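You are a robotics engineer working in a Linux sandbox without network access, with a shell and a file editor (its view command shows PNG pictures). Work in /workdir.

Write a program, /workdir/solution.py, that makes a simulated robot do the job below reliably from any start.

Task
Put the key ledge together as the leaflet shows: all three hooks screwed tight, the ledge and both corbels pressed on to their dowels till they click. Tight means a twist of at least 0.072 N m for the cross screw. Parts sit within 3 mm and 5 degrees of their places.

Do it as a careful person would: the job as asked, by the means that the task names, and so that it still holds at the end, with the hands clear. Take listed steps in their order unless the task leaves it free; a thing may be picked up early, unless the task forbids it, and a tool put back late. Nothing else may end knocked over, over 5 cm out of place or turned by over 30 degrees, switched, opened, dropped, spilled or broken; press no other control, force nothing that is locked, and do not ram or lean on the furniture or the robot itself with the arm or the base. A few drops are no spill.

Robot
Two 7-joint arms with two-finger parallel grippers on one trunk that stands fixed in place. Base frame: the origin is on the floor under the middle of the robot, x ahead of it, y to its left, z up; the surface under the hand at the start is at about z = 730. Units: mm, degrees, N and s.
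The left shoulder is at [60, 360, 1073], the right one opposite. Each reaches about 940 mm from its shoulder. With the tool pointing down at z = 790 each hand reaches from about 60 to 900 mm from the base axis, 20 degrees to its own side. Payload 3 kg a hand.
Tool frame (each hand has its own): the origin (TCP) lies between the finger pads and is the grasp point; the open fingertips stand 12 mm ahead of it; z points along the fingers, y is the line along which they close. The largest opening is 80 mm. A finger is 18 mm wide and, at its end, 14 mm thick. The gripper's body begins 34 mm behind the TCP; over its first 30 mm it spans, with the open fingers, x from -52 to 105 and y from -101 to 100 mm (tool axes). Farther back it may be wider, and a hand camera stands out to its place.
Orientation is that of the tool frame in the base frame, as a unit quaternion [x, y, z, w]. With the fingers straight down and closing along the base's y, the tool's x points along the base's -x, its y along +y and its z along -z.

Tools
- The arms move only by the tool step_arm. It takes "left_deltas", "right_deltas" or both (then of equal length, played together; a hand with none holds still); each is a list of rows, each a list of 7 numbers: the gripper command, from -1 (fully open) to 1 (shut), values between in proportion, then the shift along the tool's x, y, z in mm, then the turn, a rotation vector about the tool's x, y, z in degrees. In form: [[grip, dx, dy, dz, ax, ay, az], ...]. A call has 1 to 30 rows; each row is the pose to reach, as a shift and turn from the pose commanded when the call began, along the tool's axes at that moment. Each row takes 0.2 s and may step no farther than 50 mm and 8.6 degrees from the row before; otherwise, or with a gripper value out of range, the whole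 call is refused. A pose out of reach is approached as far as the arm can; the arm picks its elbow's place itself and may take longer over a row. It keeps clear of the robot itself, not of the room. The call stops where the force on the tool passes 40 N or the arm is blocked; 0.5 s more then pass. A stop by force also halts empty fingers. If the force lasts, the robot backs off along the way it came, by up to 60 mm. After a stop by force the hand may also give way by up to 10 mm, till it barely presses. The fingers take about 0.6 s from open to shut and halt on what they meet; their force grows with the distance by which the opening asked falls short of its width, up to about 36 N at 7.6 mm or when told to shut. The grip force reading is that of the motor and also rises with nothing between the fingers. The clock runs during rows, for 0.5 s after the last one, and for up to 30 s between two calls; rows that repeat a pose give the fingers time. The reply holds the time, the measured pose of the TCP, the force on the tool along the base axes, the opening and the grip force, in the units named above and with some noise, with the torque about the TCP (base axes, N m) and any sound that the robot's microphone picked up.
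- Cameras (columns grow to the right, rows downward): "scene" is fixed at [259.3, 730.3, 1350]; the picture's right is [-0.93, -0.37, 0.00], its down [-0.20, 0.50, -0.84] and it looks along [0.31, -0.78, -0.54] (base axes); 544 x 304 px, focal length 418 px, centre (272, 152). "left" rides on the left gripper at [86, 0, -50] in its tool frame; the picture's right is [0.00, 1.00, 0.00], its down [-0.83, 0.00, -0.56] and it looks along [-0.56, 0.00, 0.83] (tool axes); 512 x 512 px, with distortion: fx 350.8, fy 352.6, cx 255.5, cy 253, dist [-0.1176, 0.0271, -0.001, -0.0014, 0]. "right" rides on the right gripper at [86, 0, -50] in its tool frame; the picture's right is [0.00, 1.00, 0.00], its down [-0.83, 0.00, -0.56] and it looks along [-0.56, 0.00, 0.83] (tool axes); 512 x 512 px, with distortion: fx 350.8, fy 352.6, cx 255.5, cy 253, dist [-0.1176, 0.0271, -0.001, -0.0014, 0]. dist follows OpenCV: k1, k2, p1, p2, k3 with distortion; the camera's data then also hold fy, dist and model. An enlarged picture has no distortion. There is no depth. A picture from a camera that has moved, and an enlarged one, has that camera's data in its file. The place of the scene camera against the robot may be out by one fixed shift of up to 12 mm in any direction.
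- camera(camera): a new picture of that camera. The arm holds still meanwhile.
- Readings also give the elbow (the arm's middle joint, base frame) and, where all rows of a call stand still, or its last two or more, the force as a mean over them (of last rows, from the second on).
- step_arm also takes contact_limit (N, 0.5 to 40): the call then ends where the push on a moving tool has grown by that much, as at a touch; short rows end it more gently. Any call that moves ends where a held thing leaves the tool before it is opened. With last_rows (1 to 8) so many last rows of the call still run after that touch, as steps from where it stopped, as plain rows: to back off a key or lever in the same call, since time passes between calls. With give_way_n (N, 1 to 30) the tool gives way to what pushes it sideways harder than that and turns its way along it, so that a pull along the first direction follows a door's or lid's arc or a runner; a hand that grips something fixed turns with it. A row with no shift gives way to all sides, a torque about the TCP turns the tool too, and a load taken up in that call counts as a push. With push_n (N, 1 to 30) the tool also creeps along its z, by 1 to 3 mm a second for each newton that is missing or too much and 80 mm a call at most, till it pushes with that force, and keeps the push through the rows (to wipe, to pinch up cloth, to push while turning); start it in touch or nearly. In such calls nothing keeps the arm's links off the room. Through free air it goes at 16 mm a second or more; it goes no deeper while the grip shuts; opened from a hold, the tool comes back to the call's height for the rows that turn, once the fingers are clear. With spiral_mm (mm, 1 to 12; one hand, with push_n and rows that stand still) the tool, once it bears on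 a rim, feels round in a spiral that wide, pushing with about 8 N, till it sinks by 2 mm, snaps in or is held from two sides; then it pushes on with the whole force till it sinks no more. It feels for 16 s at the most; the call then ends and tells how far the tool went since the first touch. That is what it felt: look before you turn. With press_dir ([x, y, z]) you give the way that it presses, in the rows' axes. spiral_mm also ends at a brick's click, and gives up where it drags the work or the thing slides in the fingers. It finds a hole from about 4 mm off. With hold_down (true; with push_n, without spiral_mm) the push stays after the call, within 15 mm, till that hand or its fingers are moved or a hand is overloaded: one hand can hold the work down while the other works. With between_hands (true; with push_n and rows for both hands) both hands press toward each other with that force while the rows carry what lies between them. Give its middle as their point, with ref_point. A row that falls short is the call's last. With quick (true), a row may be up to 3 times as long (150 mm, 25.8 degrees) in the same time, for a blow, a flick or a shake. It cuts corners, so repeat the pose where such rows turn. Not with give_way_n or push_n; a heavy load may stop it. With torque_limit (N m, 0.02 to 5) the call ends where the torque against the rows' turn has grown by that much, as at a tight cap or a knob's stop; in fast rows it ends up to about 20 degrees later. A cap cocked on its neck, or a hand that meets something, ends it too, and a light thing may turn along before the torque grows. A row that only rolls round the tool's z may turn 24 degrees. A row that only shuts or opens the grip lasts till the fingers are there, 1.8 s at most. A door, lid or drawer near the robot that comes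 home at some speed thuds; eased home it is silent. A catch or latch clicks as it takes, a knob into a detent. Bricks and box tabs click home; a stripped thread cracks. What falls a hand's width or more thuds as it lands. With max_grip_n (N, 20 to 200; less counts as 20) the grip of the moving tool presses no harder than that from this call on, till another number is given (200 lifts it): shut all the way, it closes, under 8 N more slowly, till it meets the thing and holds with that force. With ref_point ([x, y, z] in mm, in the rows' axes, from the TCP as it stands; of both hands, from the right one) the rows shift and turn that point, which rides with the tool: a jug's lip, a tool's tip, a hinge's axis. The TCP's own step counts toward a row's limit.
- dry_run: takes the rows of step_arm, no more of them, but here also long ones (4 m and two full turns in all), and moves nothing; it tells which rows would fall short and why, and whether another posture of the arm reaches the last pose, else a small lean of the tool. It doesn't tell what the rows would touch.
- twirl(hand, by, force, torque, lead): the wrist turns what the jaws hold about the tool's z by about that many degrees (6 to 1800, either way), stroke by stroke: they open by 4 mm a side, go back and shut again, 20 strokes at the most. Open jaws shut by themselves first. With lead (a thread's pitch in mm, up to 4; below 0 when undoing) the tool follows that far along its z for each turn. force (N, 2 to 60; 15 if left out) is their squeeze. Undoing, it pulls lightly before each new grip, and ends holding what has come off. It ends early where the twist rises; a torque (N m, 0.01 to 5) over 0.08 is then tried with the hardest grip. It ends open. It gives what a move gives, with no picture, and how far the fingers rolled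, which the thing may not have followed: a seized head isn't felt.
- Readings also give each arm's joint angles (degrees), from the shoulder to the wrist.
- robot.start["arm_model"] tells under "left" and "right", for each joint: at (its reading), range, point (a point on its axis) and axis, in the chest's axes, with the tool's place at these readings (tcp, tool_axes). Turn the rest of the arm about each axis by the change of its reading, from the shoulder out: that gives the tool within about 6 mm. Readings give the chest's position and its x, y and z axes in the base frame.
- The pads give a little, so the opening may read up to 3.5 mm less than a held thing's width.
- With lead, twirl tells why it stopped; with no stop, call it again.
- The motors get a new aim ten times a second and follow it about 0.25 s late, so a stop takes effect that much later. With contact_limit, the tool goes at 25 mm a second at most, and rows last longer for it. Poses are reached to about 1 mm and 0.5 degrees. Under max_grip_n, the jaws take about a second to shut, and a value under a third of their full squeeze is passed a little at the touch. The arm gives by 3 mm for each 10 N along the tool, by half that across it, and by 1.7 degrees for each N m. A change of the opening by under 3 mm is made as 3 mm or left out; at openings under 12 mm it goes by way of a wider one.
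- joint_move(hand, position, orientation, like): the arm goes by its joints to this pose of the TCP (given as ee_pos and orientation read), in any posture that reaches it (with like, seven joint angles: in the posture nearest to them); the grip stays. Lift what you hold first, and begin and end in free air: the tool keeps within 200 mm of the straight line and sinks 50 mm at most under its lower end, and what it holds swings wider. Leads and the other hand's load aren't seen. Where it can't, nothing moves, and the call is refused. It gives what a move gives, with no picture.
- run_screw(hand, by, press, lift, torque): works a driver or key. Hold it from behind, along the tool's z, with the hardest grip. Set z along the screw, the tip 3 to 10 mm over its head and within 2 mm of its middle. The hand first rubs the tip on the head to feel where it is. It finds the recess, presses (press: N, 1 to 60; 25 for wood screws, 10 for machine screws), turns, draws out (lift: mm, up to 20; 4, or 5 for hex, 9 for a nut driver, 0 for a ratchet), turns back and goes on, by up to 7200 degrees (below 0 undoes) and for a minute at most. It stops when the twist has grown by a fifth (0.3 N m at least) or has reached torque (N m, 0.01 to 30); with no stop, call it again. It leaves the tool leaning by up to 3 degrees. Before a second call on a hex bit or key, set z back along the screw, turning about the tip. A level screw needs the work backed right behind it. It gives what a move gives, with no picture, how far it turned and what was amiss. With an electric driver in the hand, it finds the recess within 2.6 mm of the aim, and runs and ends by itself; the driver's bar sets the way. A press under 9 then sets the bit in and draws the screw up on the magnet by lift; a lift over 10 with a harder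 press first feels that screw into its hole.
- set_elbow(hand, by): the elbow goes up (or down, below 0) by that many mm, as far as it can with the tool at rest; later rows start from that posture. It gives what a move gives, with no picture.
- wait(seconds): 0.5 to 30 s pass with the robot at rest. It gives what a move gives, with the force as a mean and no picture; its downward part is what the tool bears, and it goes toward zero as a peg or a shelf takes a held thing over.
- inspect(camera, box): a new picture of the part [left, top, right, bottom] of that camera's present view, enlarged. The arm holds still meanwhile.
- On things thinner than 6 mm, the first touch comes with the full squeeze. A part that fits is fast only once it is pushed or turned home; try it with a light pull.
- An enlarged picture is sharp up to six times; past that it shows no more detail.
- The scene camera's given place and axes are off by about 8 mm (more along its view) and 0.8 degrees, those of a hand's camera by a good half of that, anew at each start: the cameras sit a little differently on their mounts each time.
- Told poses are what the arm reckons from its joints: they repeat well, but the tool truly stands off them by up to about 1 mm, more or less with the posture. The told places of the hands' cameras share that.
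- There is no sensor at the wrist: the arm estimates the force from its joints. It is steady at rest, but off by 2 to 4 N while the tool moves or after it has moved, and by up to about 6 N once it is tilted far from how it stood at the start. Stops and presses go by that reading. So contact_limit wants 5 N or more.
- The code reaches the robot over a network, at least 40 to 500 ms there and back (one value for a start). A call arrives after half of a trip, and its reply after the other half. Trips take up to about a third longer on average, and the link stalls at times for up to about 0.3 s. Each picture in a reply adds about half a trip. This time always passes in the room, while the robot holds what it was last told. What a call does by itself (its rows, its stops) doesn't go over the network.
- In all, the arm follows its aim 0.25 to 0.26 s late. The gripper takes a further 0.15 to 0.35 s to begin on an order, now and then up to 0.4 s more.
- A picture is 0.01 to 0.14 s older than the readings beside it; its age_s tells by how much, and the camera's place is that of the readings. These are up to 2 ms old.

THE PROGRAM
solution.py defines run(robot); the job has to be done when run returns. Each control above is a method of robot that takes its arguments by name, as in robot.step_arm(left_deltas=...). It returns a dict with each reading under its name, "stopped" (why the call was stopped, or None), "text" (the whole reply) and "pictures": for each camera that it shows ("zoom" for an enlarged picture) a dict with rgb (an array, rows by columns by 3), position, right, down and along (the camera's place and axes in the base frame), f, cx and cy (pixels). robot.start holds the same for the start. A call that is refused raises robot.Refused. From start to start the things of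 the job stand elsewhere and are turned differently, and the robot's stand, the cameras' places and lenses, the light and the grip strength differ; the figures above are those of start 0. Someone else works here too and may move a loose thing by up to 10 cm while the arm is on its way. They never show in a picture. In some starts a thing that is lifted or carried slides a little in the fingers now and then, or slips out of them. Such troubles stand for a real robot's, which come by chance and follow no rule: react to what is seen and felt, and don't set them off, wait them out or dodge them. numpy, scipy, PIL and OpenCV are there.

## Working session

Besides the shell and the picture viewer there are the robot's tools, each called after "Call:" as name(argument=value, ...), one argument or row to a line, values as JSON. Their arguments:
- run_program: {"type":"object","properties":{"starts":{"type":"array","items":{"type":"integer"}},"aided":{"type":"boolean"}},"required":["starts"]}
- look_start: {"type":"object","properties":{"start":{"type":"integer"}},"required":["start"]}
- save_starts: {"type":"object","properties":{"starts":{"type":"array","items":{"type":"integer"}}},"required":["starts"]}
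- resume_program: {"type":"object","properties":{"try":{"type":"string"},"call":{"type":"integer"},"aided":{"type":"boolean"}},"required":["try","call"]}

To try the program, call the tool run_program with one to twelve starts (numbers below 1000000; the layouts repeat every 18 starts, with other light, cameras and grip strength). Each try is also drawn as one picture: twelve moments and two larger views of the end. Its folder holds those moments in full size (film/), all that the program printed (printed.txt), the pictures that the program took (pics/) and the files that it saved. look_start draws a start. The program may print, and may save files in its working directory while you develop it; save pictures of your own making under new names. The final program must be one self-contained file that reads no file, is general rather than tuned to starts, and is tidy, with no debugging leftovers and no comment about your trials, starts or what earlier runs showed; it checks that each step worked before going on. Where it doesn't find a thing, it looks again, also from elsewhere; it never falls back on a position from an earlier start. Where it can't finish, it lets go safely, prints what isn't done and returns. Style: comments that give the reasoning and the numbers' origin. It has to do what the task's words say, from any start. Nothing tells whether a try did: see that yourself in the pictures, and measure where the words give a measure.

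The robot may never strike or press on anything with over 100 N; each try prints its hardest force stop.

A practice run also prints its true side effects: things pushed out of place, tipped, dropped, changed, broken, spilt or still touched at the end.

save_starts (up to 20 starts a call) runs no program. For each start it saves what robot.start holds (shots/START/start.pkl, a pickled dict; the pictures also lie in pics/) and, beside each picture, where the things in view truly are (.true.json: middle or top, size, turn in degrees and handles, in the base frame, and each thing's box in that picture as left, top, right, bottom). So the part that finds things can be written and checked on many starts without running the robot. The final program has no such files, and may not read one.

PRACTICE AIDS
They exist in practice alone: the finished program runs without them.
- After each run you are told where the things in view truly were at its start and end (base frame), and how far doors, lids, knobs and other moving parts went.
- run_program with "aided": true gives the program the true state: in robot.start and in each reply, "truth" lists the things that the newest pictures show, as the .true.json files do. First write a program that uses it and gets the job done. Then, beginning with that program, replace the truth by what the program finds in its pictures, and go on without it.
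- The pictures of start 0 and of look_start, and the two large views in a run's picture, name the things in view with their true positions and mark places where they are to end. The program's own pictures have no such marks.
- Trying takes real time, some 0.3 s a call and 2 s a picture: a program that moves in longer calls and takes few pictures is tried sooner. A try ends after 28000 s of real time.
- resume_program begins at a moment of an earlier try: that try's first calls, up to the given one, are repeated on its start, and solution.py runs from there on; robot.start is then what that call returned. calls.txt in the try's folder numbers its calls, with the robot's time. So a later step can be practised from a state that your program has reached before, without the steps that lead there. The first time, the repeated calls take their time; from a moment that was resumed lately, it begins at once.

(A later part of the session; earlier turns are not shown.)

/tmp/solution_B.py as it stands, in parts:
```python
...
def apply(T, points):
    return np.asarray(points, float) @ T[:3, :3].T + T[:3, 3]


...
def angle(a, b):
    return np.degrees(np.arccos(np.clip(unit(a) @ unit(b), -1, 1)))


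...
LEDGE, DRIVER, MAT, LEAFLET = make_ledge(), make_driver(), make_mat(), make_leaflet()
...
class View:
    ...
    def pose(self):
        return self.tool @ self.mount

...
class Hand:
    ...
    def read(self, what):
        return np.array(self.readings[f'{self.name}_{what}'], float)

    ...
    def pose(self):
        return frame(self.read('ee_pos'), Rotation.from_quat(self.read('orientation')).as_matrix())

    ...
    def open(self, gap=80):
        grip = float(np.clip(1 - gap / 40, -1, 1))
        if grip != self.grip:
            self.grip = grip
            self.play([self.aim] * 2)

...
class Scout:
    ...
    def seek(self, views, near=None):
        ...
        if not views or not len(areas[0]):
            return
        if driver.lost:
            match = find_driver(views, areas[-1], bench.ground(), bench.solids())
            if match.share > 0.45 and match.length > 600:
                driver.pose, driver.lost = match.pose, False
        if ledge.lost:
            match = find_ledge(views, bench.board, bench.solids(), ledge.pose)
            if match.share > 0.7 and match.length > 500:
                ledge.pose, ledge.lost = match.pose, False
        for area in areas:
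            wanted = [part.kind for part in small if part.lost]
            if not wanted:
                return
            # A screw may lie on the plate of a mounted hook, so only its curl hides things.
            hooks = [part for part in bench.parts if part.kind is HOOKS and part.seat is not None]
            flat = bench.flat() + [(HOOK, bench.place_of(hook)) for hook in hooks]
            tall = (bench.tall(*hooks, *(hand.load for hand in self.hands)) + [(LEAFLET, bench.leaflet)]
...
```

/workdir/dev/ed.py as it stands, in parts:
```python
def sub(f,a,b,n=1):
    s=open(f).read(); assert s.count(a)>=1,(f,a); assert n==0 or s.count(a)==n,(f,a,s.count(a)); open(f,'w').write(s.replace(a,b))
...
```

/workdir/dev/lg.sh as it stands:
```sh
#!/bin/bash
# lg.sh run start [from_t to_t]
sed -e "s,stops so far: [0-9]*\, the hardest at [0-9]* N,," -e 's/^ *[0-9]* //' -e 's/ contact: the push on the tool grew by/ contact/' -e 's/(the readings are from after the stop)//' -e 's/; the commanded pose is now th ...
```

```bash
cd /workdir; python3 dev/clean.py; for s in 0 3 6 10 12 2; do echo "=== $s"; W=200 dev/lg.sh 033 $s 205 | grep -E "LAB|TROUBLE|DONE|^t[0-9]* ledge \[|squeeze|both|TRUE ledge|pressed" | cut -c1-170; done
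```

```text
used once: []
unused in press_home {'turn'}
unused in tighten {'turn'}
unused in return_driver {'turn'}
undefined: set()
2538 lines; 0 long
=== 0
t259 TROUBLE the right hand has lost its load 
t322 pressed [0.64 0.13 -0.28] [-0.6 0.3 1.4] 1 
t325 DONE press the ledge on 
t351 LAB dropped at 112 
t351 TROUBLE lab 
t383 ledge [796.27 -35. 752.78] [-0.84 -0. -0.54] 89.92 0.84 1522.00 
t407 LAB turn_ledge [(0, 15), (np.float64(90.0), 45), (0, 45)] [151.1 -1.17 14.9] 122.82 
 TRUE ledge(797,-34,752)y-90t123
t407 squeeze [-8. 0. 46.] [-0.01 -5. 0.] [0. 2.18 -0.] [-1. 0. 0.] [321.17 -33.55 737.92] [-9.51 0.01 -9.56]
t436 both None 11 [812. 187.5 874.9] [811.4 -256.8 876.] [1.01 0.37 -1.8] [-1.5 12. -2.6] [0.7 -13.8 -2.]
t441 both None 19 [376.9 188.8 768.5] [380.3 -254.7 760.5] [-1.95 0.64 1.14] [-1.3 14. -0.9] [0.1 -13.7 -0.9]
t443 both None 9 [371.3 188.6 749.3] [375.5 -255.4 745.4] [2.36 0.18 3.55] [0.4 13.5 6.2] [3.3 -13.4 14.8]
t487 ledge [355.48 -30.92 737.92] [-1. -0. 0.01] 89.72 0.65 1314.00 
t487 LAB turned True [-290. 0. -0.07] 90.00 
 TRUE ledge(356,-30,738)y-90t90
t487 TROUBLE the ledge doesn't stand up 
t527 ledge [353.45 -30.82 737.4] [1. -0. 0.03] 89.79 0.67 1300.00 
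t604 ledge [355.22 -30.64 739.01] [-1. -0. 0.] 89.73 0.67 2478.00 
t604 TROUBLE no loose ledge is in sight 
t647 ledge [355.46 -31.11 738.26] [-1. -0. 0.01] 89.74 0.71 1314.00 
t647 LAB turn_ledge [(0, 15), (0, 45)] [-289.71 2.46 0.28] 89.62 
 TRUE ledge(356,-30,738)y-90t90
t647 squeeze [-8. 0. 54.] [0.23 50. -0.] [0.05 -29.62 0.] [0. 0. 1.] [730.17 -33.8 737.97] [-9.16 0.01 -1.08]
t681 both None 11 [375.6 192. 875.8] [375.7 -253.4 874.6] [0.24 0.49 -1.46] [0. 11.6 -4.1] [0.3 -13.1 -1.1]
t685 both None 15 [729.2 188.1 801.6] [734.6 -255.1 803.2] [0.11 0.3 0.47] [-1.7 13.4 -0.7] [1.2 -14.5 -2.1]
t687 both None 8 [719.3 188. 793.] [728.9 -255.4 793.9] [1.47 0.1 2.6] [-0.1 15. 2.5] [5.5 -13.4 3.1]
t729 ledge [730.19 -31.94 772.64] [-0. -0. 1.] 91.06 0.82 1200.00 
t729 LAB turned False [85.01 1.85 34.74] 0.14 
 TRUE ledge(731,-31,772)y-89t0
t754 TROUBLE the right hand has lost its load 
t787 ledge [728.07 -32.61 772.76] [-0. -0. 1.] 90.93 0.82 1154.00 
t822 pressed [0.51 0.55 1.21] [-2.3 1.5 -1.4] 1 
t825 DONE all 
=== 3
t207 pressed [0.44 -0.08 0.35] [-1.8 -0.7 1.6] 1 
t210 DONE press the ledge on 
t235 LAB dropped at 113 
t235 TROUBLE lab 
t273 ledge [825.16 66.71 760.04] [-1. 0. 0.01] 89.70 0.86 1496.00 
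t273 LAB turn_ledge [(0, 15), (np.float64(90.0), 45), (0, 45)] [129.84 -0.06 22.51] 89.38 
 TRUE ledge(825,67,760)y-90t90
t273 squeeze [-6. 0. 46.] [-0.03 -5. 0.] [-0.03 -4.38 0.] [-1. 0. 0.] [371.32 66.17 737.57] [0. 0. 0.]
t304 both None 11 [838.3 289.3 876.4] [837.3 -156.1 876.1] [0.7 -0.04 -0.72] [0. 13.5 -3.] [-0.4 -14.9 0.1]
t309 both None 20 [414.6 289.1 753.9] [417. -156.1 750.2] [-1.52 0.27 0.48] [-1.3 13.6 -0.9] [-1.3 -14.8 0.8]
t311 both None 5 [416.5 289. 746.5] [418.4 -156.4 745.4] [0.13 0.07 4.38] [-3.3 14.3 7.7] [-4.2 -16.4 15.4]
t352 ledge [406.47 70.79 738.32] [-1. 0. 0.] 90.44 0.72 1430.00 
t352 LAB turned False [-288.84 4.57 0.68] 89.92 
 TRUE ledge(407,71,738)y-90t90
t352 LAB turn_ledge [(0, 15), (0, 45)] [-288.84 4.57 0.68] 89.92 
 TRUE ledge(407,71,738)y-90t90
t352 squeeze [-8. 0. 54.] [-0.39 50. 0.] [0.01 -29.92 0.] [0. 0. 1.] [780.32 66.71 737.57] [-9.17 -0.01 -1.07]
t386 both None 11 [425.1 293.4 875.2] [427.9 -151.7 873.6] [0.04 -0.09 -2.22] [-0.1 13.4 -1.8] [1.5 -12. 0.6]
t389 both None 15 [780.8 288.8 803.3] [784. -156.6 800.7] [0.46 -0.61 0.47] [-0.4 14.3 -2.] [-2.2 -15.8 2.3]
t392 both None 8 [771.4 289.5 793.1] [778.4 -155.8 793.2] [2.12 0.15 2.7] [1.3 12.6 1.4] [-0.5 -16.8 2.6]
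t435 ledge [780.81 69.05 772.43] [-0.01 0. 1.] 91.13 0.85 1258.00 
t435 LAB turned False [85.48 2.35 34.88] 0.31 
 TRUE ledge(781,69,772)y-89t0
t473 pressed [0.64 -0.02 0.16] [-3.7 0.2 -0.5] 1 
t476 DONE all 
=== 6
t258 pressed [0.64 0.25 0.3] [-1.7 1. 1.9] 1 
t262 DONE press 1 corbel(s) on 
t294 pressed [0.77 0.17 0.07] [0.8 1. 4.1] 1 
t298 DONE press the ledge on 
t322 LAB dropped at 116 
t322 TROUBLE lab 
t355 ledge [795.52 -133.15 752.53] [-0.83 0. -0.56] 89.93 0.88 1480.00 
t355 LAB turn_ledge [(0, 15), (np.float64(90.0), 45), (0, 45)] [150.86 1.04 14.73] 123.92 
 TRUE ledge(796,-132,752)y-90t124
t355 squeeze [-8. 0. 46.] [-0.01 -5. 0.] [-0.09 6.08 0.] [-1. 0. 0.] [320.66 -133.34 737.84] [-11.09 0.02 -10.13]
t388 both None 11 [812.1 89.1 873.5] [809.7 -356.3 874.4] [0.95 -0.43 -2.76] [0.8 13.6 -2.8] [0.2 -11.9 -2.]
t392 both None 19 [381.5 88.7 766.5] [381.8 -356.6 763.6] [-0.43 -0.5 1.32] [1.3 14.2 -0.9] [0.2 -12.3 -0.9]
t395 both None 10 [373.7 89.6 748.7] [374.5 -356. 745.6] [3.11 0.23 3.55] [2.4 13.5 9.2] [4.4 -11. 7.4]
t440 ledge [352.66 -129.13 738.6] [-1. -0. 0.01] 89.76 0.81 1360.00 
t440 LAB turned False [-292.01 4.26 0.69] 89.64 
 TRUE ledge(353,-129,738)y-90t90
t440 LAB turn_ledge [(0, 15), (0, 45)] [-292.01 4.26 0.69] 89.64 
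 TRUE ledge(353,-129,738)y-90t90
t440 squeeze [-8. 0. 54.] [0.21 50. -0.] [-0.05 -29.64 0.] [0. 0. 1.] [729.66 -134.08 737.83] [-9.16 0.02 -1.08]
t474 both None 11 [372.7 93.3 875.7] [372.9 -351.4 874.8] [0.19 0.17 -1.55] [0.2 13.6 -0.9] [-0.8 -13.9 -1.1]
t477 both None 15 [732.1 87.3 799.3] [729.1 -358.2 802.9] [-0.68 -1.37 -0.68] [-1.3 15.2 -2.] [0. -12.4 -0.8]
t480 both None 8 [722.6 88. 794.] [726.2 -357.7 792.6] [2.28 -0.79 2.59] [4.1 15.2 4.] [1.5 -13.8 -1.6]
t523 ledge [731.62 -132.05 772.36] [-0. 0. 1.] 90.76 0.92 1268.00 
t523 LAB turned False [86.94 2.03 34.55] 0.11 
 TRUE ledge(732,-131,772)y-89t0
t567 pressed [0.29 -0.71 0.42] [-1.3 -2.6 -1.3] 1 
t570 DONE all 
=== 10
t282 pressed [0.76 0.16 -0.14] [-1.1 -1.1 0.2] 1 
t286 DONE press the ledge on 
t304 TROUBLE the right hand has lost its load 
t339 ledge [764.19 -132.91 772.9] [-0. 0. 1.] 89.97 0.90 1086.00 
t369 LAB dropped at 108 
t369 TROUBLE lab 
t407 ledge [754.3 -132.53 786.65] [-0.01 -0. 1.] 89.84 0.87 1158.00 
t441 LAB dropped at 112 
t441 TROUBLE lab 
t474 ledge [801.97 -131.77 752.3] [-0.91 0.02 -0.41] 92.15 0.91 1524.00 
t474 LAB turn_ledge [(0, 15), (np.float64(90.0), 45), (0, 45)] [156.85 0.95 14.28] 114.08 
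 TRUE ledge(802,-132,752)y-88t114
t474 squeeze [-10. 0. 42.] [0.19 -5. 0.] [-1.03 0.92 0.] [-1. 0. 0.] [336.12 -132.35 738.07] [-7.43 0.01 -9.6]
t506 both None 11 [807. 91.2 874.2] [821.1 -353.1 877.] [0.7 0.5 -1.54] [-0.2 13.4 -1.6] [-0.1 -14. -1.8]
t511 both None 19 [386.5 89.9 764.1] [388.6 -354.4 768.8] [-1.57 0.14 0.65] [0.9 14.2 -1.3] [-1. -12.9 -0.4]
t513 both None 9 [381.9 89.8 746.] [384.9 -354.9 752.4] [1.71 -0.16 3.] [4.1 15.4 7.9] [-1.6 -13.7 7.2]
t556 ledge [370.19 -128.98 738.82] [-1. -0. 0.] 90.65 0.79 1380.00 
t556 LAB turned False [-274.93 3.4 0.67] 89.79 
 TRUE ledge(371,-129,738)y-89t90
t556 LAB turn_ledge [(0, 15), (0, 45)] [-274.93 3.4 0.67] 89.79 
 TRUE ledge(371,-129,738)y-89t90
t556 squeeze [-8. 0. 54.] [-0.57 50. 0.] [0. -29.79 0.] [0. 0. 1.] [730.12 -132.67 738.07] [-9.16 0.01 -1.07]
t589 both None 11 [389.2 93.2 876.3] [391.8 -351.5 876.6] [0.34 -0.4 -0.71] [0.1 15.2 -2.1] [-4.4 -12.7 -1.4]
t593 both None 15 [733.1 90.6 801.] [731.6 -353.5 801.9] [0.61 1.22 -0.57] [0.5 13.9 -0.3] [1. -14.1 -1.3]
t595 both None 8 [722.9 89.4 794.3] [725.1 -354.8 793.] [1.42 -0.04 2.7] [4.1 14.6 5.4] [-0.2 -13.7 2.7]
t637 ledge [730.16 -130.37 772.9] [0. 0. 1.] 90.77 0.87 1238.00 
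t637 LAB turned False [85.03 2.29 34.85] 0.09 
 TRUE ledge(730,-131,772)y-89t0
t684 pressed [-0.06 -0.89 0.32] [0.2 -0.1 -2.3] 1 
t687 DONE all 
=== 12
t221 pressed [0.41 0.12 0.24] [1. -1.4 1.4] 1 
t225 DONE press the ledge on 
t250 LAB dropped at 95 
t250 TROUBLE lab 
t285 ledge [716.74 -140.09 767.19] [0.86 0. 0.51] 90.10 0.94 1136.00 
t285 LAB turn_ledge [(0, 15), (np.float64(-90.0), 45), (0, 45)] [71.38 -7.56 29.49] 59.13 
 TRUE ledge(717,-140,767)y-90t59
t285 squeeze [2. 0. 58.] [0.01 -5. 0.] [-0.06 44.13 0.] [0. 0. 1.] [430.35 -132.91 729.72] [9.89 0.01 -0.52]
t319 both None 10 [698.2 82.1 875.2] [696.4 -362.3 877.1] [0.13 0.03 -0.59] [-1.1 14.5 -1.] [-1. -12.5 -2.8]
t322 both None 13 [421.5 88.6 798.9] [422.4 -355.8 795.5] [-0.17 -0.68 0.63] [0.2 14. -0.9] [0.7 -14.1 0.5]
t325 both None 8 [431.5 90. 788.8] [433.2 -354.9 788.7] [0.34 0.46 2.7] [0.7 14.6 4.6] [-1.1 -13.7 14.5]
t375 ledge [428.25 -129.37 764.83] [-0. -0. 1.] 90.18 0.86 1398.00 
t375 LAB turned False [-217.1 3.53 27.07] 0.04 
 TRUE ledge(428,-129,764)y-90t0
t434 pressed [-0.02 -0.11 0.07] [-1.4 -2.3 -0.8] 1 
t438 DONE all 
=== 2
t263 pressed [-0.26 -0.06 0.14] [-0.1 -0.6 1.1] 1 
t266 DONE press the ledge on 
t299 LAB dropped at 112 
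t299 TROUBLE lab 
t334 ledge [763.88 17.9 772.79] [-0. 0. 1.] 90.07 0.96 1264.00 
t359 LAB dropped at 120 
t359 TROUBLE lab 
t397 ledge [766.05 18.12 772.78] [-0. 0. 1.] 90.07 0.95 1278.00 
t438 pressed [0.05 0.7 0.88] [-4.4 2.9 -2.5] 1 
t442 DONE all 
```

```bash
cd /workdir; grep -n "match.share > 0.7 and match.length > 500" -B3 -A2 src/h_work.py; python3 - <<'EOF'
exec(open('dev/ed.py').read())
sub('src/h_work.py',"""            if match.share > 0.7 and match.length > 500:
""","""            # With nose and foot swapped a fit may be fair as well, so a fair one counts only where it was expected.
            expected = (np.linalg.norm(apply(match.pose - ledge.pose, LEDGE.middle)) < 10
                        and angle(match.pose[:3, 2], ledge.pose[:3, 2]) < 15)
            if match.share > (0.6 if expected else 0.7) and match.length > 500:
""")
EOF
python3 dev/clean.py; diff /tmp/solution_B.py solution.py; cp solution.py /tmp/solution_C.py; rm -rf /tmp/src_C; cp -r src /tmp/src_C; time timeout 200 python3 /tmp/fake_clean.py 0 | tail -5
```

```text
202-        if ledge.lost:
203-            match = find_ledge(views, bench.board, bench.solids(), ledge.pose)
204-            DEBUG('ledge', apply(match.pose, LEDGE.middle), match.pose[2, :3], heading(match.pose[:, 1]), match.share, match.length)
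205:            if match.share > 0.7 and match.length > 500:
206-                ledge.pose, ledge.lost = match.pose, False
207-        for area in areas:
used once: []
unused in press_home {'turn'}
unused in tighten {'turn'}
unused in return_driver {'turn'}
undefined: set()
2541 lines; 0 long
1193,1200c1193,1202
<     """The ledge near its last pose, standing, leaning or lying."""
<     rough = ledge_by_colour(views, board, solids, last)
<     poses = ledge_by_ends(views, [rolled(rough, roll) for roll in range(-90, 90, 15)], 4, 32, solids)
<     # Only a finer search tells its round nose from its square foot.
<     poses = [rolled(pose, roll + flip) for pose in poses[:3] for roll in (-6, 0, 6) for flip in (0, 180)]
<     return max((refine(views, LEDGE_BOTH_ENDS, pose, [3, 3, 3, 1, 6, 1], (2.5, 2, 1.5, 1, 1), solids,
<                        pose @ frame(LEDGE.middle))
<                 for pose in ledge_by_ends(views, poses, 1.5, 8, solids)[:4]), key=worth)
---
>     """The ledge near its last pose, standing, leaning or lying. That pose is tried
>     as well, for views that don't show the back board tell nothing by colour."""
>     matches = []
>     for rough in (ledge_by_colour(views, board, solids, last), last):
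>         poses = ledge_by_ends(views, [rolled(rough, roll) for roll in range(-90, 90, 15)], 4, 32, solids)
>         # Only a finer search tells its round nose from its square foot.
>         poses = [rolled(pose, roll + flip) for pose in poses[:3] for roll in (-6, 0, 6) for flip in (0, 180)]
>         matches += [refine(views, LEDGE_BOTH_ENDS, pose, [3, 3, 3, 1, 6, 1], (2.5, 2, 1.5, 1, 1), solids,
>                            pose @ frame(LEDGE.middle)) for pose in ledge_by_ends(views, poses, 1.5, 8, solids)[:4]]
>     return max(matches, key=worth)
1542c1544
<             offers += [(costs[n], target, (ledge @ grasp, landings[n] @ grasp, ends[n])) for n in np.argsort(costs)[:2]]
---
>             offers += [(costs[n], target, (ledge @ grasp, landings[n] @ grasp, ends[n])) for n in np.argsort(costs)[:5]]
1744c1746,1749
<             if match.share > 0.7 and match.length > 500:
---
>             # With nose and foot swapped a fit may be fair as well, so a fair one counts only where it was expected.
>             expected = (np.linalg.norm(apply(match.pose - ledge.pose, LEDGE.middle)) < 10
>                         and angle(match.pose[:3, 2], ledge.pose[:3, 2]) < 15)
>             if match.share > (0.6 if expected else 0.7) and match.length > 500:
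2019c2024
<             for target, (start, landed, tipped) in squeezes(ledge.pose, targets, most_tip, self.hands, relief)[:60]:
---
>             for target, (start, landed, tipped) in squeezes(ledge.pose, targets, most_tip, self.hands, relief)[:150]:
2072c2077
< MOST_STEPS, MOST_TURNS, MOST_SECONDS = 50, 7, 3600
---
> MOST_STEPS, MOST_TURNS, MOST_SECONDS = 50, 7, 5400
908 s: press 2 corbel(s) on
951 s: press 1 corbel(s) on
1022 s: press the ledge on
The key ledge is put together.
0 FAKE END [('l', [50.0, 1.0, 19.0]), ('s', [-4.0, -291.0, 14.0]), ('h', [-24.0, 0.0, 16.0]), ('h', [-24.0, 95.0, 16.0]), ('h', [-24.0, -95.0, 16.0]), ('s', [-11.0, 95.0, 2.0]), ('s', [-11.0, -0.0, 2.0]), ('s', [-11.0, -95.0, 2.0]), ('c', [12.0, -173.0, 19.0]), ('c', [14.0, 171.0, 19.0])]
grep: log.txt: No such file or directory

real	0m40.216s
user	0m40.661s
sys	0m0.576s
```

Call:
run_program(
  starts=[112,113,114,115,116,117,118,119,120,121,122,123],
)

```text
start 112: the program ran to its end; ended at 1879 s after 651 calls; force stops 0; side effects: none; picture: runs/034_start112/film.png
truly, at the start (base frame, mm): key hook middle [558.0, 346.0, 758.0], turned 32.0 degrees; key hook middle [525.0, 142.0, 758.0], turned -93.0 degrees; key hook middle [539.0, 21.0, 758.0], turned -107.0 degrees; cross screw middle [497.0, -45.0, 749.0], turned -51.0 degrees; ledge middle [765.0, 17.0, 772.0], turned -90.0 degrees; cross screw middle [525.0, -58.0, 749.0], turned -90.0 degrees; corbel middle [651.0, 337.0, 765.0], turned 68.0 degrees; corbel middle [496.0, 238.0, 765.0], turned -67.0 degrees; cross screw middle [492.0, -148.0, 749.0], turned -127.0 degrees; back board middle [645.0, 17.0, 753.0], turned -90.0 degrees; blue work board middle [640.0, 17.0, 741.0], turned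 -90.0 degrees; cross screwdriver middle [640.0, -273.0, 753.0], turned 0.0 degrees
truly, at the end (base frame, mm): key hook middle [618.0, 113.0, 774.0], turned -90.0 degrees; key hook middle [618.0, 19.0, 774.0], turned -90.0 degrees; key hook middle [618.0, -77.0, 774.0], turned -90.0 degrees; cross screw middle [631.0, 113.0, 751.0], turned -90.0 degrees; ledge middle [694.0, 18.0, 791.0], turned -90.0 degrees; cross screw middle [631.0, 18.0, 751.0], turned -97.0 degrees; corbel middle [655.0, 190.0, 784.0], turned -90.0 degrees; corbel middle [654.0, -154.0, 784.0], turned -90.0 degrees; cross screw middle [630.0, -77.0, 751.0], turned -103.0 degrees; cross screwdriver middle [642.0, -269.0, 753.0], turned 0.0 degrees
0 s: find the kit and put it together
129 s: set 3 hook(s) into the pockets
Trouble: the hook isn't down in its pocket.
204 s: set 3 hook(s) into the pockets
257 s: set 2 hook(s) into the pockets
307 s: set 1 hook(s) into the pockets
357 s: put 3 screw(s) in
408 s: put 2 screw(s) in
455 s: put 1 screw(s) in
498 s: tighten 3 screw(s)
1012 s: tighten 2 screw(s)
1337 s: tighten 1 screw(s)
1672 s: put the screwdriver back
1717 s: press 2 corbel(s) on
1768 s: press 1 corbel(s) on
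1816 s: press the ledge on
The key ledge is put together.

start 113: the program ran to its end; ended at 1729 s after 612 calls; force stops 0; side effects: none; picture: runs/034_start113/film.png
truly, at the start (base frame, mm): key hook middle [657.0, 282.0, 750.0], turned -53.0 degrees; key hook middle [525.0, 42.0, 758.0], turned -93.0 degrees; key hook middle [478.0, -54.0, 758.0], turned 60.0 degrees; cross screw middle [551.0, 227.0, 749.0], turned 128.0 degrees; ledge middle [765.0, -83.0, 772.0], turned -90.0 degrees; cross screw middle [532.0, -52.0, 749.0], turned 36.0 degrees; corbel middle [750.0, 262.0, 765.0], turned -8.0 degrees; corbel middle [665.0, 233.0, 765.0], turned 86.0 degrees; cross screw middle [490.0, -175.0, 749.0], turned -53.0 degrees; cross screwdriver middle [640.0, -373.0, 753.0], turned 0.0 degrees; back board middle [645.0, -83.0, 753.0], turned -90.0 degrees; blue work board middle [640.0, -83.0, 741.0], turned -90.0 degrees
truly, at the end (base frame, mm): key hook middle [617.0, 13.0, 774.0], turned -90.0 degrees; key hook middle [618.0, -82.0, 774.0], turned -90.0 degrees; key hook middle [619.0, -177.0, 774.0], turned -89.0 degrees; cross screw middle [630.0, 14.0, 751.0], turned 149.0 degrees; ledge middle [694.0, -81.0, 791.0], turned -90.0 degrees; cross screw middle [631.0, -81.0, 751.0], turned -153.0 degrees; corbel middle [653.0, 91.0, 784.0], turned -89.0 degrees; corbel middle [656.0, -253.0, 784.0], turned -90.0 degrees; cross screw middle [632.0, -176.0, 751.0], turned 18.0 degrees; cross screwdriver middle [640.0, -370.0, 753.0], turned -1.0 degrees
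0 s: find the kit and put it together
157 s: set 3 hook(s) into the pockets
208 s: set 2 hook(s) into the pockets
267 s: set 1 hook(s) into the pockets
326 s: put 3 screw(s) in
387 s: put 2 screw(s) in
439 s: put 1 screw(s) in
485 s: tighten 3 screw(s)
741 s: tighten 2 screw(s)
1193 s: tighten 1 screw(s)
1475 s: put the screwdriver back
1526 s: press 2 corbel(s) on
1577 s: press 1 corbel(s) on
1669 s: press the ledge on
The key ledge is put together.

start 114: the program ran to its end; ended at 1530 s after 559 calls; force stops 0; side effects: none; picture: runs/034_start114/film.png
truly, at the start (base frame, mm): key hook middle [481.0, -53.0, 758.0], turned 98.0 degrees; key hook middle [769.0, 145.0, 758.0], turned 129.0 degrees; key hook middle [481.0, -200.0, 758.0], turned 108.0 degrees; cross screw middle [496.0, 100.0, 749.0], turned 40.0 degrees; ledge middle [765.0, -133.0, 772.0], turned -90.0 degrees; cross screw middle [510.0, -307.0, 749.0], turned -97.0 degrees; corbel middle [618.0, 155.0, 765.0], turned -104.0 degrees; corbel middle [705.0, 236.0, 740.0], turned -64.0 degrees; cross screw middle [523.0, -117.0, 749.0], turned 70.0 degrees; cross screwdriver middle [640.0, -423.0, 753.0], turned 0.0 degrees; back board middle [645.0, -133.0, 753.0], turned -90.0 degrees; blue work board middle [640.0, -133.0, 741.0], turned -90.0 degrees
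truly, at the end (base frame, mm): key hook middle [617.0, -133.0, 774.0], turned -90.0 degrees; key hook middle [616.0, -38.0, 774.0], turned -90.0 degrees; key hook middle [618.0, -228.0, 774.0], turned -89.0 degrees; cross screw middle [629.0, -38.0, 751.0], turned 137.0 degrees; ledge middle [693.0, -132.0, 791.0], turned -90.0 degrees; cross screw middle [631.0, -228.0, 751.0], turned -26.0 degrees; corbel middle [655.0, -305.0, 784.0], turned -89.0 degrees; corbel middle [653.0, 39.0, 784.0], turned -89.0 degrees; cross screw middle [630.0, -133.0, 751.0], turned 91.0 degrees; cross screwdriver middle [640.0, -422.0, 753.0], turned 0.0 degrees; back board middle [641.0, -133.0, 753.0], turned -90.0 degrees; blue work board middle [641.0, -133.0, 741.0], turned -90.0 degrees
0 s: find the kit and put it together
140 s: set 3 hook(s) into the pockets
193 s: set 2 hook(s) into the pockets
244 s: set 1 hook(s) into the pockets
308 s: put 3 screw(s) in
360 s: put 2 screw(s) in
405 s: put 1 screw(s) in
456 s: tighten 3 screw(s)
749 s: tighten 2 screw(s)
976 s: tighten 1 screw(s)
1190 s: put the screwdriver back
1280 s: press 2 corbel(s) on
1382 s: press 1 corbel(s) on
1440 s: press the ledge on
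1496 s: press a ledge home
The key ledge is put together.

start 115: the program ran to its end; ended at 1437 s after 525 calls; force stops 0; side effects: none; picture: runs/034_start115/film.png
truly, at the start (base frame, mm): key hook middle [515.0, 109.0, 758.0], turned 163.0 degrees; key hook middle [559.0, 175.0, 758.0], turned -124.0 degrees; key hook middle [684.0, 238.0, 750.0], turned 47.0 degrees; cross screw middle [520.0, -123.0, 749.0], turned 89.0 degrees; ledge middle [765.0, -133.0, 772.0], turned -90.0 degrees; cross screw middle [490.0, -145.0, 749.0], turned 60.0 degrees; corbel middle [785.0, 143.0, 765.0], turned 79.0 degrees; corbel middle [755.0, 205.0, 765.0], turned 128.0 degrees; cross screw middle [476.0, -285.0, 741.0], turned -123.0 degrees; back board middle [645.0, -133.0, 753.0], turned -90.0 degrees; blue work board middle [640.0, -133.0, 741.0], turned -90.0 degrees; cross screwdriver middle [640.0, -423.0, 753.0], turned 0.0 degrees; leaflet middle [919.0, -114.0, 863.0], turned -87.0 degrees
truly, at the end (base frame, mm): key hook middle [612.0, -227.0, 774.0], turned -92.0 degrees; key hook middle [615.0, -131.0, 774.0], turned -91.0 degrees; key hook middle [617.0, -37.0, 774.0], turned -91.0 degrees; cross screw middle [630.0, -37.0, 751.0], turned -177.0 degrees; ledge middle [690.0, -134.0, 791.0], turned -92.0 degrees; cross screw middle [627.0, -132.0, 751.0], turned 170.0 degrees; corbel middle [647.0, -305.0, 784.0], turned -91.0 degrees; corbel middle [656.0, 39.0, 784.0], turned -91.0 degrees; cross screw middle [625.0, -227.0, 751.0], turned 22.0 degrees; cross screwdriver middle [640.0, -421.0, 753.0], turned 0.0 degrees; back board middle [638.0, -132.0, 753.0], turned -91.0 degrees; blue work board middle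 [640.0, -133.0, 741.0], turned -90.0 degrees
0 s: find the kit and put it together
129 s: set 3 hook(s) into the pockets
190 s: set 2 hook(s) into the pockets
248 s: set 1 hook(s) into the pockets
296 s: put 3 screw(s) in
338 s: put 2 screw(s) in
387 s: put 1 screw(s) in
432 s: tighten 3 screw(s)
730 s: tighten 2 screw(s)
951 s: tighten 1 screw(s)
1156 s: put the screwdriver back
1243 s: press 2 corbel(s) on
1294 s: press 1 corbel(s) on
1390 s: press the ledge on
The key ledge is put together.

start 116: the program ran to its end; ended at 1756 s after 623 calls; force stops 0; side effects: none; picture: runs/034_start116/film.png
truly, at the start (base frame, mm): key hook middle [507.0, 94.0, 758.0], turned 54.0 degrees; key hook middle [554.0, -77.0, 758.0], turned 171.0 degrees; key hook middle [488.0, 24.0, 758.0], turned 146.0 degrees; cross screw middle [498.0, -25.0, 749.0], turned -54.0 degrees; ledge middle [765.0, -33.0, 772.0], turned -90.0 degrees; cross screw middle [550.0, -2.0, 749.0], turned 36.0 degrees; corbel middle [836.0, 213.0, 740.0], turned 142.0 degrees; corbel middle [694.0, 284.0, 765.0], turned 108.0 degrees; cross screwdriver middle [640.0, -323.0, 753.0], turned 0.0 degrees; back board middle [645.0, -33.0, 753.0], turned -90.0 degrees; blue work board middle [640.0, -33.0, 741.0], turned -90.0 degrees; leaflet middle [919.0, -61.0, 863.0], turned -93.0 degrees
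truly, at the end (base frame, mm): key hook middle [617.0, 63.0, 774.0], turned -90.0 degrees; key hook middle [617.0, -127.0, 774.0], turned -90.0 degrees; key hook middle [617.0, -31.0, 774.0], turned -90.0 degrees; cross screw middle [629.0, -32.0, 751.0], turned -59.0 degrees; ledge middle [692.0, -32.0, 791.0], turned -90.0 degrees; cross screw middle [630.0, 63.0, 751.0], turned -86.0 degrees; corbel middle [653.0, -204.0, 784.0], turned -90.0 degrees; corbel middle [654.0, 140.0, 784.0], turned -90.0 degrees; cross screw middle [629.0, -127.0, 751.0], turned -11.0 degrees; cross screwdriver middle [641.0, -321.0, 753.0], turned -1.0 degrees
0 s: find the kit and put it together
127 s: set 3 hook(s) into the pockets
184 s: set 2 hook(s) into the pockets
232 s: set 1 hook(s) into the pockets
279 s: put 3 screw(s) in
329 s: put 2 screw(s) in
376 s: put 1 screw(s) in
432 s: tighten 3 screw(s)
698 s: tighten 2 screw(s)
972 s: tighten 1 screw(s)
1447 s: put the screwdriver back
1493 s: press 2 corbel(s) on
1554 s: press 1 corbel(s) on
1698 s: press the ledge on
The key ledge is put together.

start 117: the program ran to its end; ended at 1516 s after 553 calls; force stops 0; side effects: none; picture: runs/034_start117/film.png
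truly, at the start (base frame, mm): key hook middle [704.0, 228.0, 758.0], turned -70.0 degrees; key hook middle [603.0, -33.0, 758.0], turned -88.0 degrees; key hook middle [606.0, 216.0, 758.0], turned 131.0 degrees; cross screw middle [618.0, 9.0, 749.0], turned -37.0 degrees; ledge middle [865.0, -83.0, 772.0], turned -90.0 degrees; cross screw middle [614.0, -270.0, 749.0], turned 113.0 degrees; corbel middle [850.0, 218.0, 765.0], turned 177.0 degrees; corbel middle [730.0, 285.0, 757.0], turned 128.0 degrees; cross screw middle [643.0, -71.0, 749.0], turned -40.0 degrees; back board middle [745.0, -83.0, 753.0], turned -90.0 degrees; blue work board middle [740.0, -83.0, 741.0], turned -90.0 degrees; cross screwdriver middle [740.0, -373.0, 753.0], turned 0.0 degrees; leaflet middle [1029.0, -13.0, 863.0], turned -93.0 degrees
truly, at the end (base frame, mm): key hook middle [716.0, 14.0, 774.0], turned -91.0 degrees; key hook middle [715.0, -176.0, 774.0], turned -90.0 degrees; key hook middle [715.0, -81.0, 774.0], turned -90.0 degrees; cross screw middle [728.0, 14.0, 751.0], turned -120.0 degrees; ledge middle [791.0, -81.0, 791.0], turned -90.0 degrees; cross screw middle [728.0, -176.0, 751.0], turned 179.0 degrees; corbel middle [751.0, -253.0, 784.0], turned -90.0 degrees; corbel middle [753.0, 91.0, 784.0], turned -90.0 degrees; cross screw middle [728.0, -81.0, 751.0], turned -2.0 degrees; cross screwdriver middle [740.0, -373.0, 753.0], turned 0.0 degrees
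0 s: find the kit and put it together
126 s: set 3 hook(s) into the pockets
187 s: set 2 hook(s) into the pockets
248 s: set 1 hook(s) into the pockets
301 s: put 3 screw(s) in
361 s: put 2 screw(s) in
417 s: put 1 screw(s) in
462 s: tighten 3 screw(s)
767 s: tighten 2 screw(s)
975 s: tighten 1 screw(s)
1210 s: put the screwdriver back
1300 s: press 2 corbel(s) on
1360 s: press 1 corbel(s) on
1456 s: press the ledge on
The key ledge is put together.

start 118: the program ran to its end; ended at 1590 s after 563 calls; force stops 0; side effects: none; picture: runs/034_start118/film.png
truly, at the start (base frame, mm): key hook middle [500.0, 45.0, 758.0], turned -30.0 degrees; key hook middle [525.0, -8.0, 758.0], turned -93.0 degrees; key hook middle [502.0, 118.0, 758.0], turned 70.0 degrees; cross screw middle [482.0, -5.0, 741.0], turned 18.0 degrees; ledge middle [765.0, -133.0, 772.0], turned -90.0 degrees; cross screw middle [473.0, -152.0, 733.0], turned -64.0 degrees; corbel middle [552.0, 187.0, 765.0], turned 36.0 degrees; corbel middle [776.0, 131.0, 765.0], turned -36.0 degrees; cross screw middle [478.0, -37.0, 741.0], turned -50.0 degrees; back board middle [645.0, -133.0, 753.0], turned -90.0 degrees; blue work board middle [640.0, -133.0, 741.0], turned -90.0 degrees; cross screwdriver middle [640.0, -423.0, 753.0], turned 0.0 degrees
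truly, at the end (base frame, mm): key hook middle [615.0, -132.0, 774.0], turned -90.0 degrees; key hook middle [614.0, -226.0, 774.0], turned -90.0 degrees; key hook middle [617.0, -36.0, 774.0], turned -91.0 degrees; cross screw middle [629.0, -37.0, 751.0], turned -34.0 degrees; ledge middle [691.0, -132.0, 791.0], turned -91.0 degrees; cross screw middle [627.0, -227.0, 751.0], turned -39.0 degrees; corbel middle [654.0, 40.0, 784.0], turned -91.0 degrees; corbel middle [650.0, -304.0, 784.0], turned -91.0 degrees; cross screw middle [628.0, -132.0, 751.0], turned -40.0 degrees; cross screwdriver middle [640.0, -423.0, 753.0], turned 0.0 degrees; back board middle [639.0, -132.0, 753.0], turned -91.0 degrees; blue work board middle [640.0, -133.0, 741.0], turned -90.0 degrees
0 s: find the kit and put it together
148 s: set 3 hook(s) into the pockets
209 s: set 2 hook(s) into the pockets
258 s: set 1 hook(s) into the pockets
320 s: put 3 screw(s) in
380 s: put 2 screw(s) in
441 s: put 1 screw(s) in
544 s: tighten 3 screw(s)
837 s: tighten 2 screw(s)
1039 s: tighten 1 screw(s)
1259 s: put the screwdriver back
1352 s: press 2 corbel(s) on
1406 s: press 1 corbel(s) on
1503 s: press the ledge on
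1557 s: press a ledge home
The key ledge is put together.

start 119: the program ran to its end; ended at 1627 s after 525 calls; force stops 0; side effects: none; picture: runs/034_start119/film.png
truly, at the start (base frame, mm): key hook middle [553.0, 161.0, 758.0], turned 107.0 degrees; key hook middle [551.0, -262.0, 758.0], turned -168.0 degrees; key hook middle [528.0, -187.0, 758.0], turned 92.0 degrees; ledge middle [815.0, -83.0, 772.0], turned -90.0 degrees; cross screw middle [537.0, -131.0, 749.0], turned -75.0 degrees; corbel middle [706.0, 273.0, 762.0], turned -43.0 degrees; corbel middle [637.0, 248.0, 765.0], turned -165.0 degrees; cross screw middle [562.0, 70.0, 749.0], turned 61.0 degrees; cross screwdriver middle [690.0, -373.0, 753.0], turned 0.0 degrees; back board middle [695.0, -83.0, 753.0], turned -90.0 degrees; blue work board middle [690.0, -83.0, 741.0], turned -90.0 degrees
truly, at the end (base frame, mm): key hook middle [668.0, 13.0, 774.0], turned -91.0 degrees; key hook middle [669.0, -177.0, 774.0], turned -90.0 degrees; key hook middle [669.0, -82.0, 774.0], turned -90.0 degrees; cross screw middle [681.0, -82.0, 751.0], turned -64.0 degrees; ledge middle [744.0, -82.0, 791.0], turned -90.0 degrees; cross screw middle [682.0, -177.0, 751.0], turned 27.0 degrees; corbel middle [705.0, 90.0, 784.0], turned -90.0 degrees; corbel middle [706.0, -254.0, 784.0], turned -90.0 degrees; cross screw middle [681.0, 13.0, 751.0], turned 128.0 degrees; cross screwdriver middle [690.0, -373.0, 753.0], turned 0.0 degrees
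0 s: find the kit and put it together
146 s: set 3 hook(s) into the pockets
198 s: set 2 hook(s) into the pockets
256 s: set 1 hook(s) into the pockets
314 s: put 3 screw(s) in
370 s: put 2 screw(s) in
429 s: put 1 screw(s) in
496 s: tighten 3 screw(s)
797 s: tighten 2 screw(s)
997 s: tighten 1 screw(s)
1309 s: put the screwdriver back
1409 s: press 2 corbel(s) on
1466 s: press 1 corbel(s) on
1572 s: press the ledge on
The key ledge is put together.

start 120: the program ran to its end; ended at 1377 s after 486 calls; force stops 0; side effects: none; picture: runs/034_start120/film.png
truly, at the start (base frame, mm): key hook middle [497.0, 18.0, 758.0], turned 86.0 degrees; key hook middle [513.0, 106.0, 758.0], turned -165.0 degrees; key hook middle [770.0, 162.0, 758.0], turned 5.0 degrees; ledge middle [765.0, -133.0, 772.0], turned -90.0 degrees; corbel middle [671.0, 190.0, 765.0], turned -62.0 degrees; corbel middle [583.0, 174.0, 765.0], turned -32.0 degrees; cross screw middle [524.0, -104.0, 749.0], turned 137.0 degrees; cross screwdriver middle [640.0, -423.0, 753.0], turned 0.0 degrees; back board middle [645.0, -133.0, 753.0], turned -90.0 degrees; blue work board middle [640.0, -133.0, 741.0], turned -90.0 degrees; leaflet middle [919.0, -114.0, 863.0], turned -87.0 degrees
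truly, at the end (base frame, mm): key hook middle [615.0, -226.0, 774.0], turned -91.0 degrees; key hook middle [616.0, -131.0, 774.0], turned -91.0 degrees; key hook middle [618.0, -36.0, 774.0], turned -91.0 degrees; cross screw middle [630.0, -36.0, 751.0], turned -123.0 degrees; ledge middle [692.0, -132.0, 791.0], turned -91.0 degrees; cross screw middle [629.0, -131.0, 751.0], turned 4.0 degrees; corbel middle [655.0, 40.0, 784.0], turned -91.0 degrees; corbel middle [651.0, -304.0, 784.0], turned -91.0 degrees; cross screw middle [628.0, -226.0, 751.0], turned -164.0 degrees; cross screwdriver middle [640.0, -423.0, 753.0], turned 0.0 degrees; back board middle [640.0, -131.0, 753.0], turned -91.0 degrees; blue work board middle [640.0, -133.0, 741.0], turned -90.0 degrees
0 s: find the kit and put it together
130 s: set 3 hook(s) into the pockets
182 s: set 2 hook(s) into the pockets
232 s: set 1 hook(s) into the pockets
284 s: put 3 screw(s) in
337 s: put 2 screw(s) in
380 s: put 1 screw(s) in
429 s: tighten 3 screw(s)
737 s: tighten 2 screw(s)
938 s: tighten 1 screw(s)
1144 s: put the screwdriver back
1236 s: press 2 corbel(s) on
1281 s: press 1 corbel(s) on
1326 s: press the ledge on
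The key ledge is put together.

start 121: the program ran to its end; ended at 1896 s after 665 calls; force stops 0; side effects: none; picture: runs/034_start121/film.png
truly, at the start (base frame, mm): key hook middle [516.0, 216.0, 758.0], turned -99.0 degrees; key hook middle [525.0, 92.0, 758.0], turned -93.0 degrees; key hook middle [525.0, 32.0, 758.0], turned -88.0 degrees; cross screw middle [473.0, -44.0, 733.0], turned 96.0 degrees; ledge middle [765.0, -33.0, 772.0], turned -90.0 degrees; corbel middle [707.0, 342.0, 740.0], turned -15.0 degrees; corbel middle [606.0, 306.0, 765.0], turned 169.0 degrees; back board middle [645.0, -33.0, 753.0], turned -90.0 degrees; blue work board middle [640.0, -33.0, 741.0], turned -90.0 degrees; cross screwdriver middle [640.0, -323.0, 753.0], turned 0.0 degrees; leaflet middle [923.0, -51.0, 863.0], turned -93.0 degrees
truly, at the end (base frame, mm): key hook middle [620.0, 64.0, 774.0], turned -90.0 degrees; key hook middle [619.0, -31.0, 774.0], turned -90.0 degrees; key hook middle [619.0, -126.0, 774.0], turned -91.0 degrees; cross screw middle [633.0, 64.0, 751.0], turned 144.0 degrees; ledge middle [695.0, -32.0, 791.0], turned -90.0 degrees; cross screw middle [632.0, -126.0, 751.0], turned 95.0 degrees; corbel middle [658.0, 140.0, 784.0], turned -91.0 degrees; corbel middle [655.0, -204.0, 784.0], turned -90.0 degrees; cross screw middle [632.0, -31.0, 751.0], turned -2.0 degrees; cross screwdriver middle [642.0, -321.0, 753.0], turned -1.0 degrees
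0 s: find the kit and put it together
136 s: set 3 hook(s) into the pockets
Trouble: the hook isn't down in its pocket.
211 s: set 3 hook(s) into the pockets
261 s: set 2 hook(s) into the pockets
308 s: set 1 hook(s) into the pockets
352 s: put 3 screw(s) in
462 s: put 2 screw(s) in
520 s: put 1 screw(s) in
574 s: tighten 3 screw(s)
883 s: tighten 2 screw(s)
1287 s: tighten 1 screw(s)
1618 s: put the screwdriver back
1666 s: press 2 corbel(s) on
1765 s: press 1 corbel(s) on
1806 s: press the ledge on
1860 s: press a ledge home
The key ledge is put together.

start 122: the program ran to its end; ended at 1548 s after 537 calls; force stops 0; side effects: none; picture: runs/034_start122/film.png
truly, at the start (base frame, mm): key hook middle [531.0, 44.0, 758.0], turned -79.0 degrees; key hook middle [603.0, 316.0, 758.0], turned -50.0 degrees; key hook middle [491.0, 193.0, 738.0], turned -15.0 degrees; cross screw middle [601.0, 42.0, 749.0], turned -73.0 degrees; ledge middle [815.0, 17.0, 772.0], turned -90.0 degrees; cross screw middle [560.0, 185.0, 749.0], turned 75.0 degrees; corbel middle [700.0, 346.0, 765.0], turned 113.0 degrees; corbel middle [778.0, 351.0, 765.0], turned -48.0 degrees; cross screw middle [525.0, -173.0, 741.0], turned -100.0 degrees; cross screwdriver middle [690.0, -273.0, 753.0], turned 0.0 degrees; back board middle [695.0, 17.0, 753.0], turned -90.0 degrees; blue work board middle [690.0, 17.0, 741.0], turned -90.0 degrees; leaflet middle [974.0, 34.0, 863.0], turned -90.0 degrees
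truly, at the end (base frame, mm): key hook middle [667.0, -75.0, 774.0], turned -91.0 degrees; key hook middle [669.0, 115.0, 774.0], turned -90.0 degrees; key hook middle [667.0, 20.0, 774.0], turned -91.0 degrees; cross screw middle [681.0, 20.0, 751.0], turned -33.0 degrees; ledge middle [744.0, 19.0, 791.0], turned -91.0 degrees; corbel middle [703.0, -152.0, 784.0], turned -90.0 degrees; corbel middle [706.0, 192.0, 784.0], turned -91.0 degrees; cross screw middle [679.0, -75.0, 751.0], turned 139.0 degrees; cross screwdriver middle [691.0, -270.0, 753.0], turned -1.0 degrees
0 s: find the kit and put it together
141 s: set 3 hook(s) into the pockets
200 s: set 2 hook(s) into the pockets
313 s: set 1 hook(s) into the pockets
376 s: put 3 screw(s) in
430 s: put 2 screw(s) in
487 s: put 1 screw(s) in
550 s: tighten 3 screw(s)
805 s: tighten 2 screw(s)
1080 s: tighten 1 screw(s)
1267 s: put the screwdriver back
1318 s: press 2 corbel(s) on
1372 s: press 1 corbel(s) on
1424 s: press the ledge on
Trouble: the left hand has lost its load.
1492 s: press the ledge on
The key ledge is put together.

start 123: the program ran to its end; ended at 1508 s after 563 calls; force stops 0; side effects: none; picture: runs/034_start123/film.png
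truly, at the start (base frame, mm): key hook middle [793.0, 365.0, 757.0], turned -145.0 degrees; key hook middle [519.0, -118.0, 755.0], turned 119.0 degrees; key hook middle [530.0, 22.0, 758.0], turned 104.0 degrees; cross screw middle [568.0, 103.0, 749.0], turned -49.0 degrees; ledge middle [815.0, 17.0, 772.0], turned -90.0 degrees; cross screw middle [600.0, 48.0, 749.0], turned -112.0 degrees; corbel middle [524.0, 275.0, 763.0], turned 127.0 degrees; corbel middle [624.0, 342.0, 765.0], turned 77.0 degrees; cross screw middle [553.0, 165.0, 749.0], turned 43.0 degrees; back board middle [695.0, 17.0, 753.0], turned -90.0 degrees; blue work board middle [690.0, 17.0, 741.0], turned -90.0 degrees
truly, at the end (base frame, mm): key hook middle [668.0, 113.0, 774.0], turned -90.0 degrees; key hook middle [668.0, -78.0, 774.0], turned -90.0 degrees; key hook middle [668.0, 18.0, 774.0], turned -90.0 degrees; cross screw middle [681.0, 18.0, 751.0], turned 65.0 degrees; ledge middle [744.0, 18.0, 791.0], turned -90.0 degrees; cross screw middle [681.0, -77.0, 751.0], turned -165.0 degrees; corbel middle [705.0, -154.0, 784.0], turned -90.0 degrees; corbel middle [705.0, 190.0, 784.0], turned -90.0 degrees; cross screwdriver middle [692.0, -271.0, 753.0], turned -1.0 degrees
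0 s: find the kit and put it together
137 s: set 3 hook(s) into the pockets
198 s: set 2 hook(s) into the pockets
Trouble: the left hand has lost its load.
236 s: set 2 hook(s) into the pockets
292 s: set 1 hook(s) into the pockets
348 s: put 3 screw(s) in
405 s: put 2 screw(s) in
455 s: put 1 screw(s) in
510 s: tighten 3 screw(s)
757 s: tighten 2 screw(s)
1009 s: tighten 1 screw(s)
1276 s: put the screwdriver back
1324 s: press 2 corbel(s) on
1383 s: press 1 corbel(s) on
1445 s: press the ledge on
The key ledge is put together.
```

```bash
cd /workdir; cmp solution.py /tmp/solution_C.py && echo "solution.py is the tested build"; cat /tmp/chk.py; ls runs/034_start122 | head; grep -i "run_screw" runs/034_start122/calls.txt | cut -c1-260 | tail -4
```

```text
solution.py is the tested build
import json,glob,sys,numpy as np,cv2
def crops(run,s,P,n=2,half=30):
    out=[]
    for j in sorted(glob.glob(f'runs/{run}_start{s}/pics/*.json'),key=lambda f:int(f.split('/')[-1].split('_')[0]))[::-1][:14]:
        if 'scene' in j: continue
        c=json.load(open(j)); R=np.array([c['right'],c['down'],c['along']]); q=R@(np.array(P)-c['position'])
        if q[2]<20: continue
        x,y=q[:2]/q[2]; r2=x*x+y*y; d=c.get('dist',[0]*5); k=1+d[0]*r2+d[1]*r2*r2
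        u,v=c['f']*x*k+c['cx'],c.get('fy',c['f'])*y*k+c['cy']; h=half*c['f']/q[2]
        if r2<1.2 and 15<u<497 and 15<v<497:
            im=cv2.imread(j[:-5]+'.png'); k=105/h
            im=cv2.warpAffine(im,np.array([[k,0,105-k*u],[0,k,105-k*v]]),(210,210),flags=cv2.INTER_CUBIC)
            cv2.putText(im,f"{s} #{j.split('/')[-1][:3]}",(3,14),0,.5,(0,255,255),1); out.append((h,im))
    out=[im for h,im in sorted(out,key=lambda o:-o[0])[:n]]
    return out+[np.zeros((210,210,3),np.uint8)]*(n-len(out))
if __name__=='__main__':
    L=[(104,(678,114,760)),(105,(680,115,760)),(107,(681,115,760)),(109,(680,163,760)),(110,(631,114,760)),(111,(680,165,760))]
    rows=[np.vstack(crops('031',s,P,3)) for s,P in L]
    cv2.imwrite('/tmp/chk.png',np.vstack([np.hstack(rows),np.hstack(crops('031',109,(704,240,780),6,55))]))
calls.txt
film
film.png
pics
printed.txt
solution.py
377 1076.6 s run_screw
387 1148.6 s run_screw
396 1218.4 s run_screw
408 1263.9 s run_screw
```

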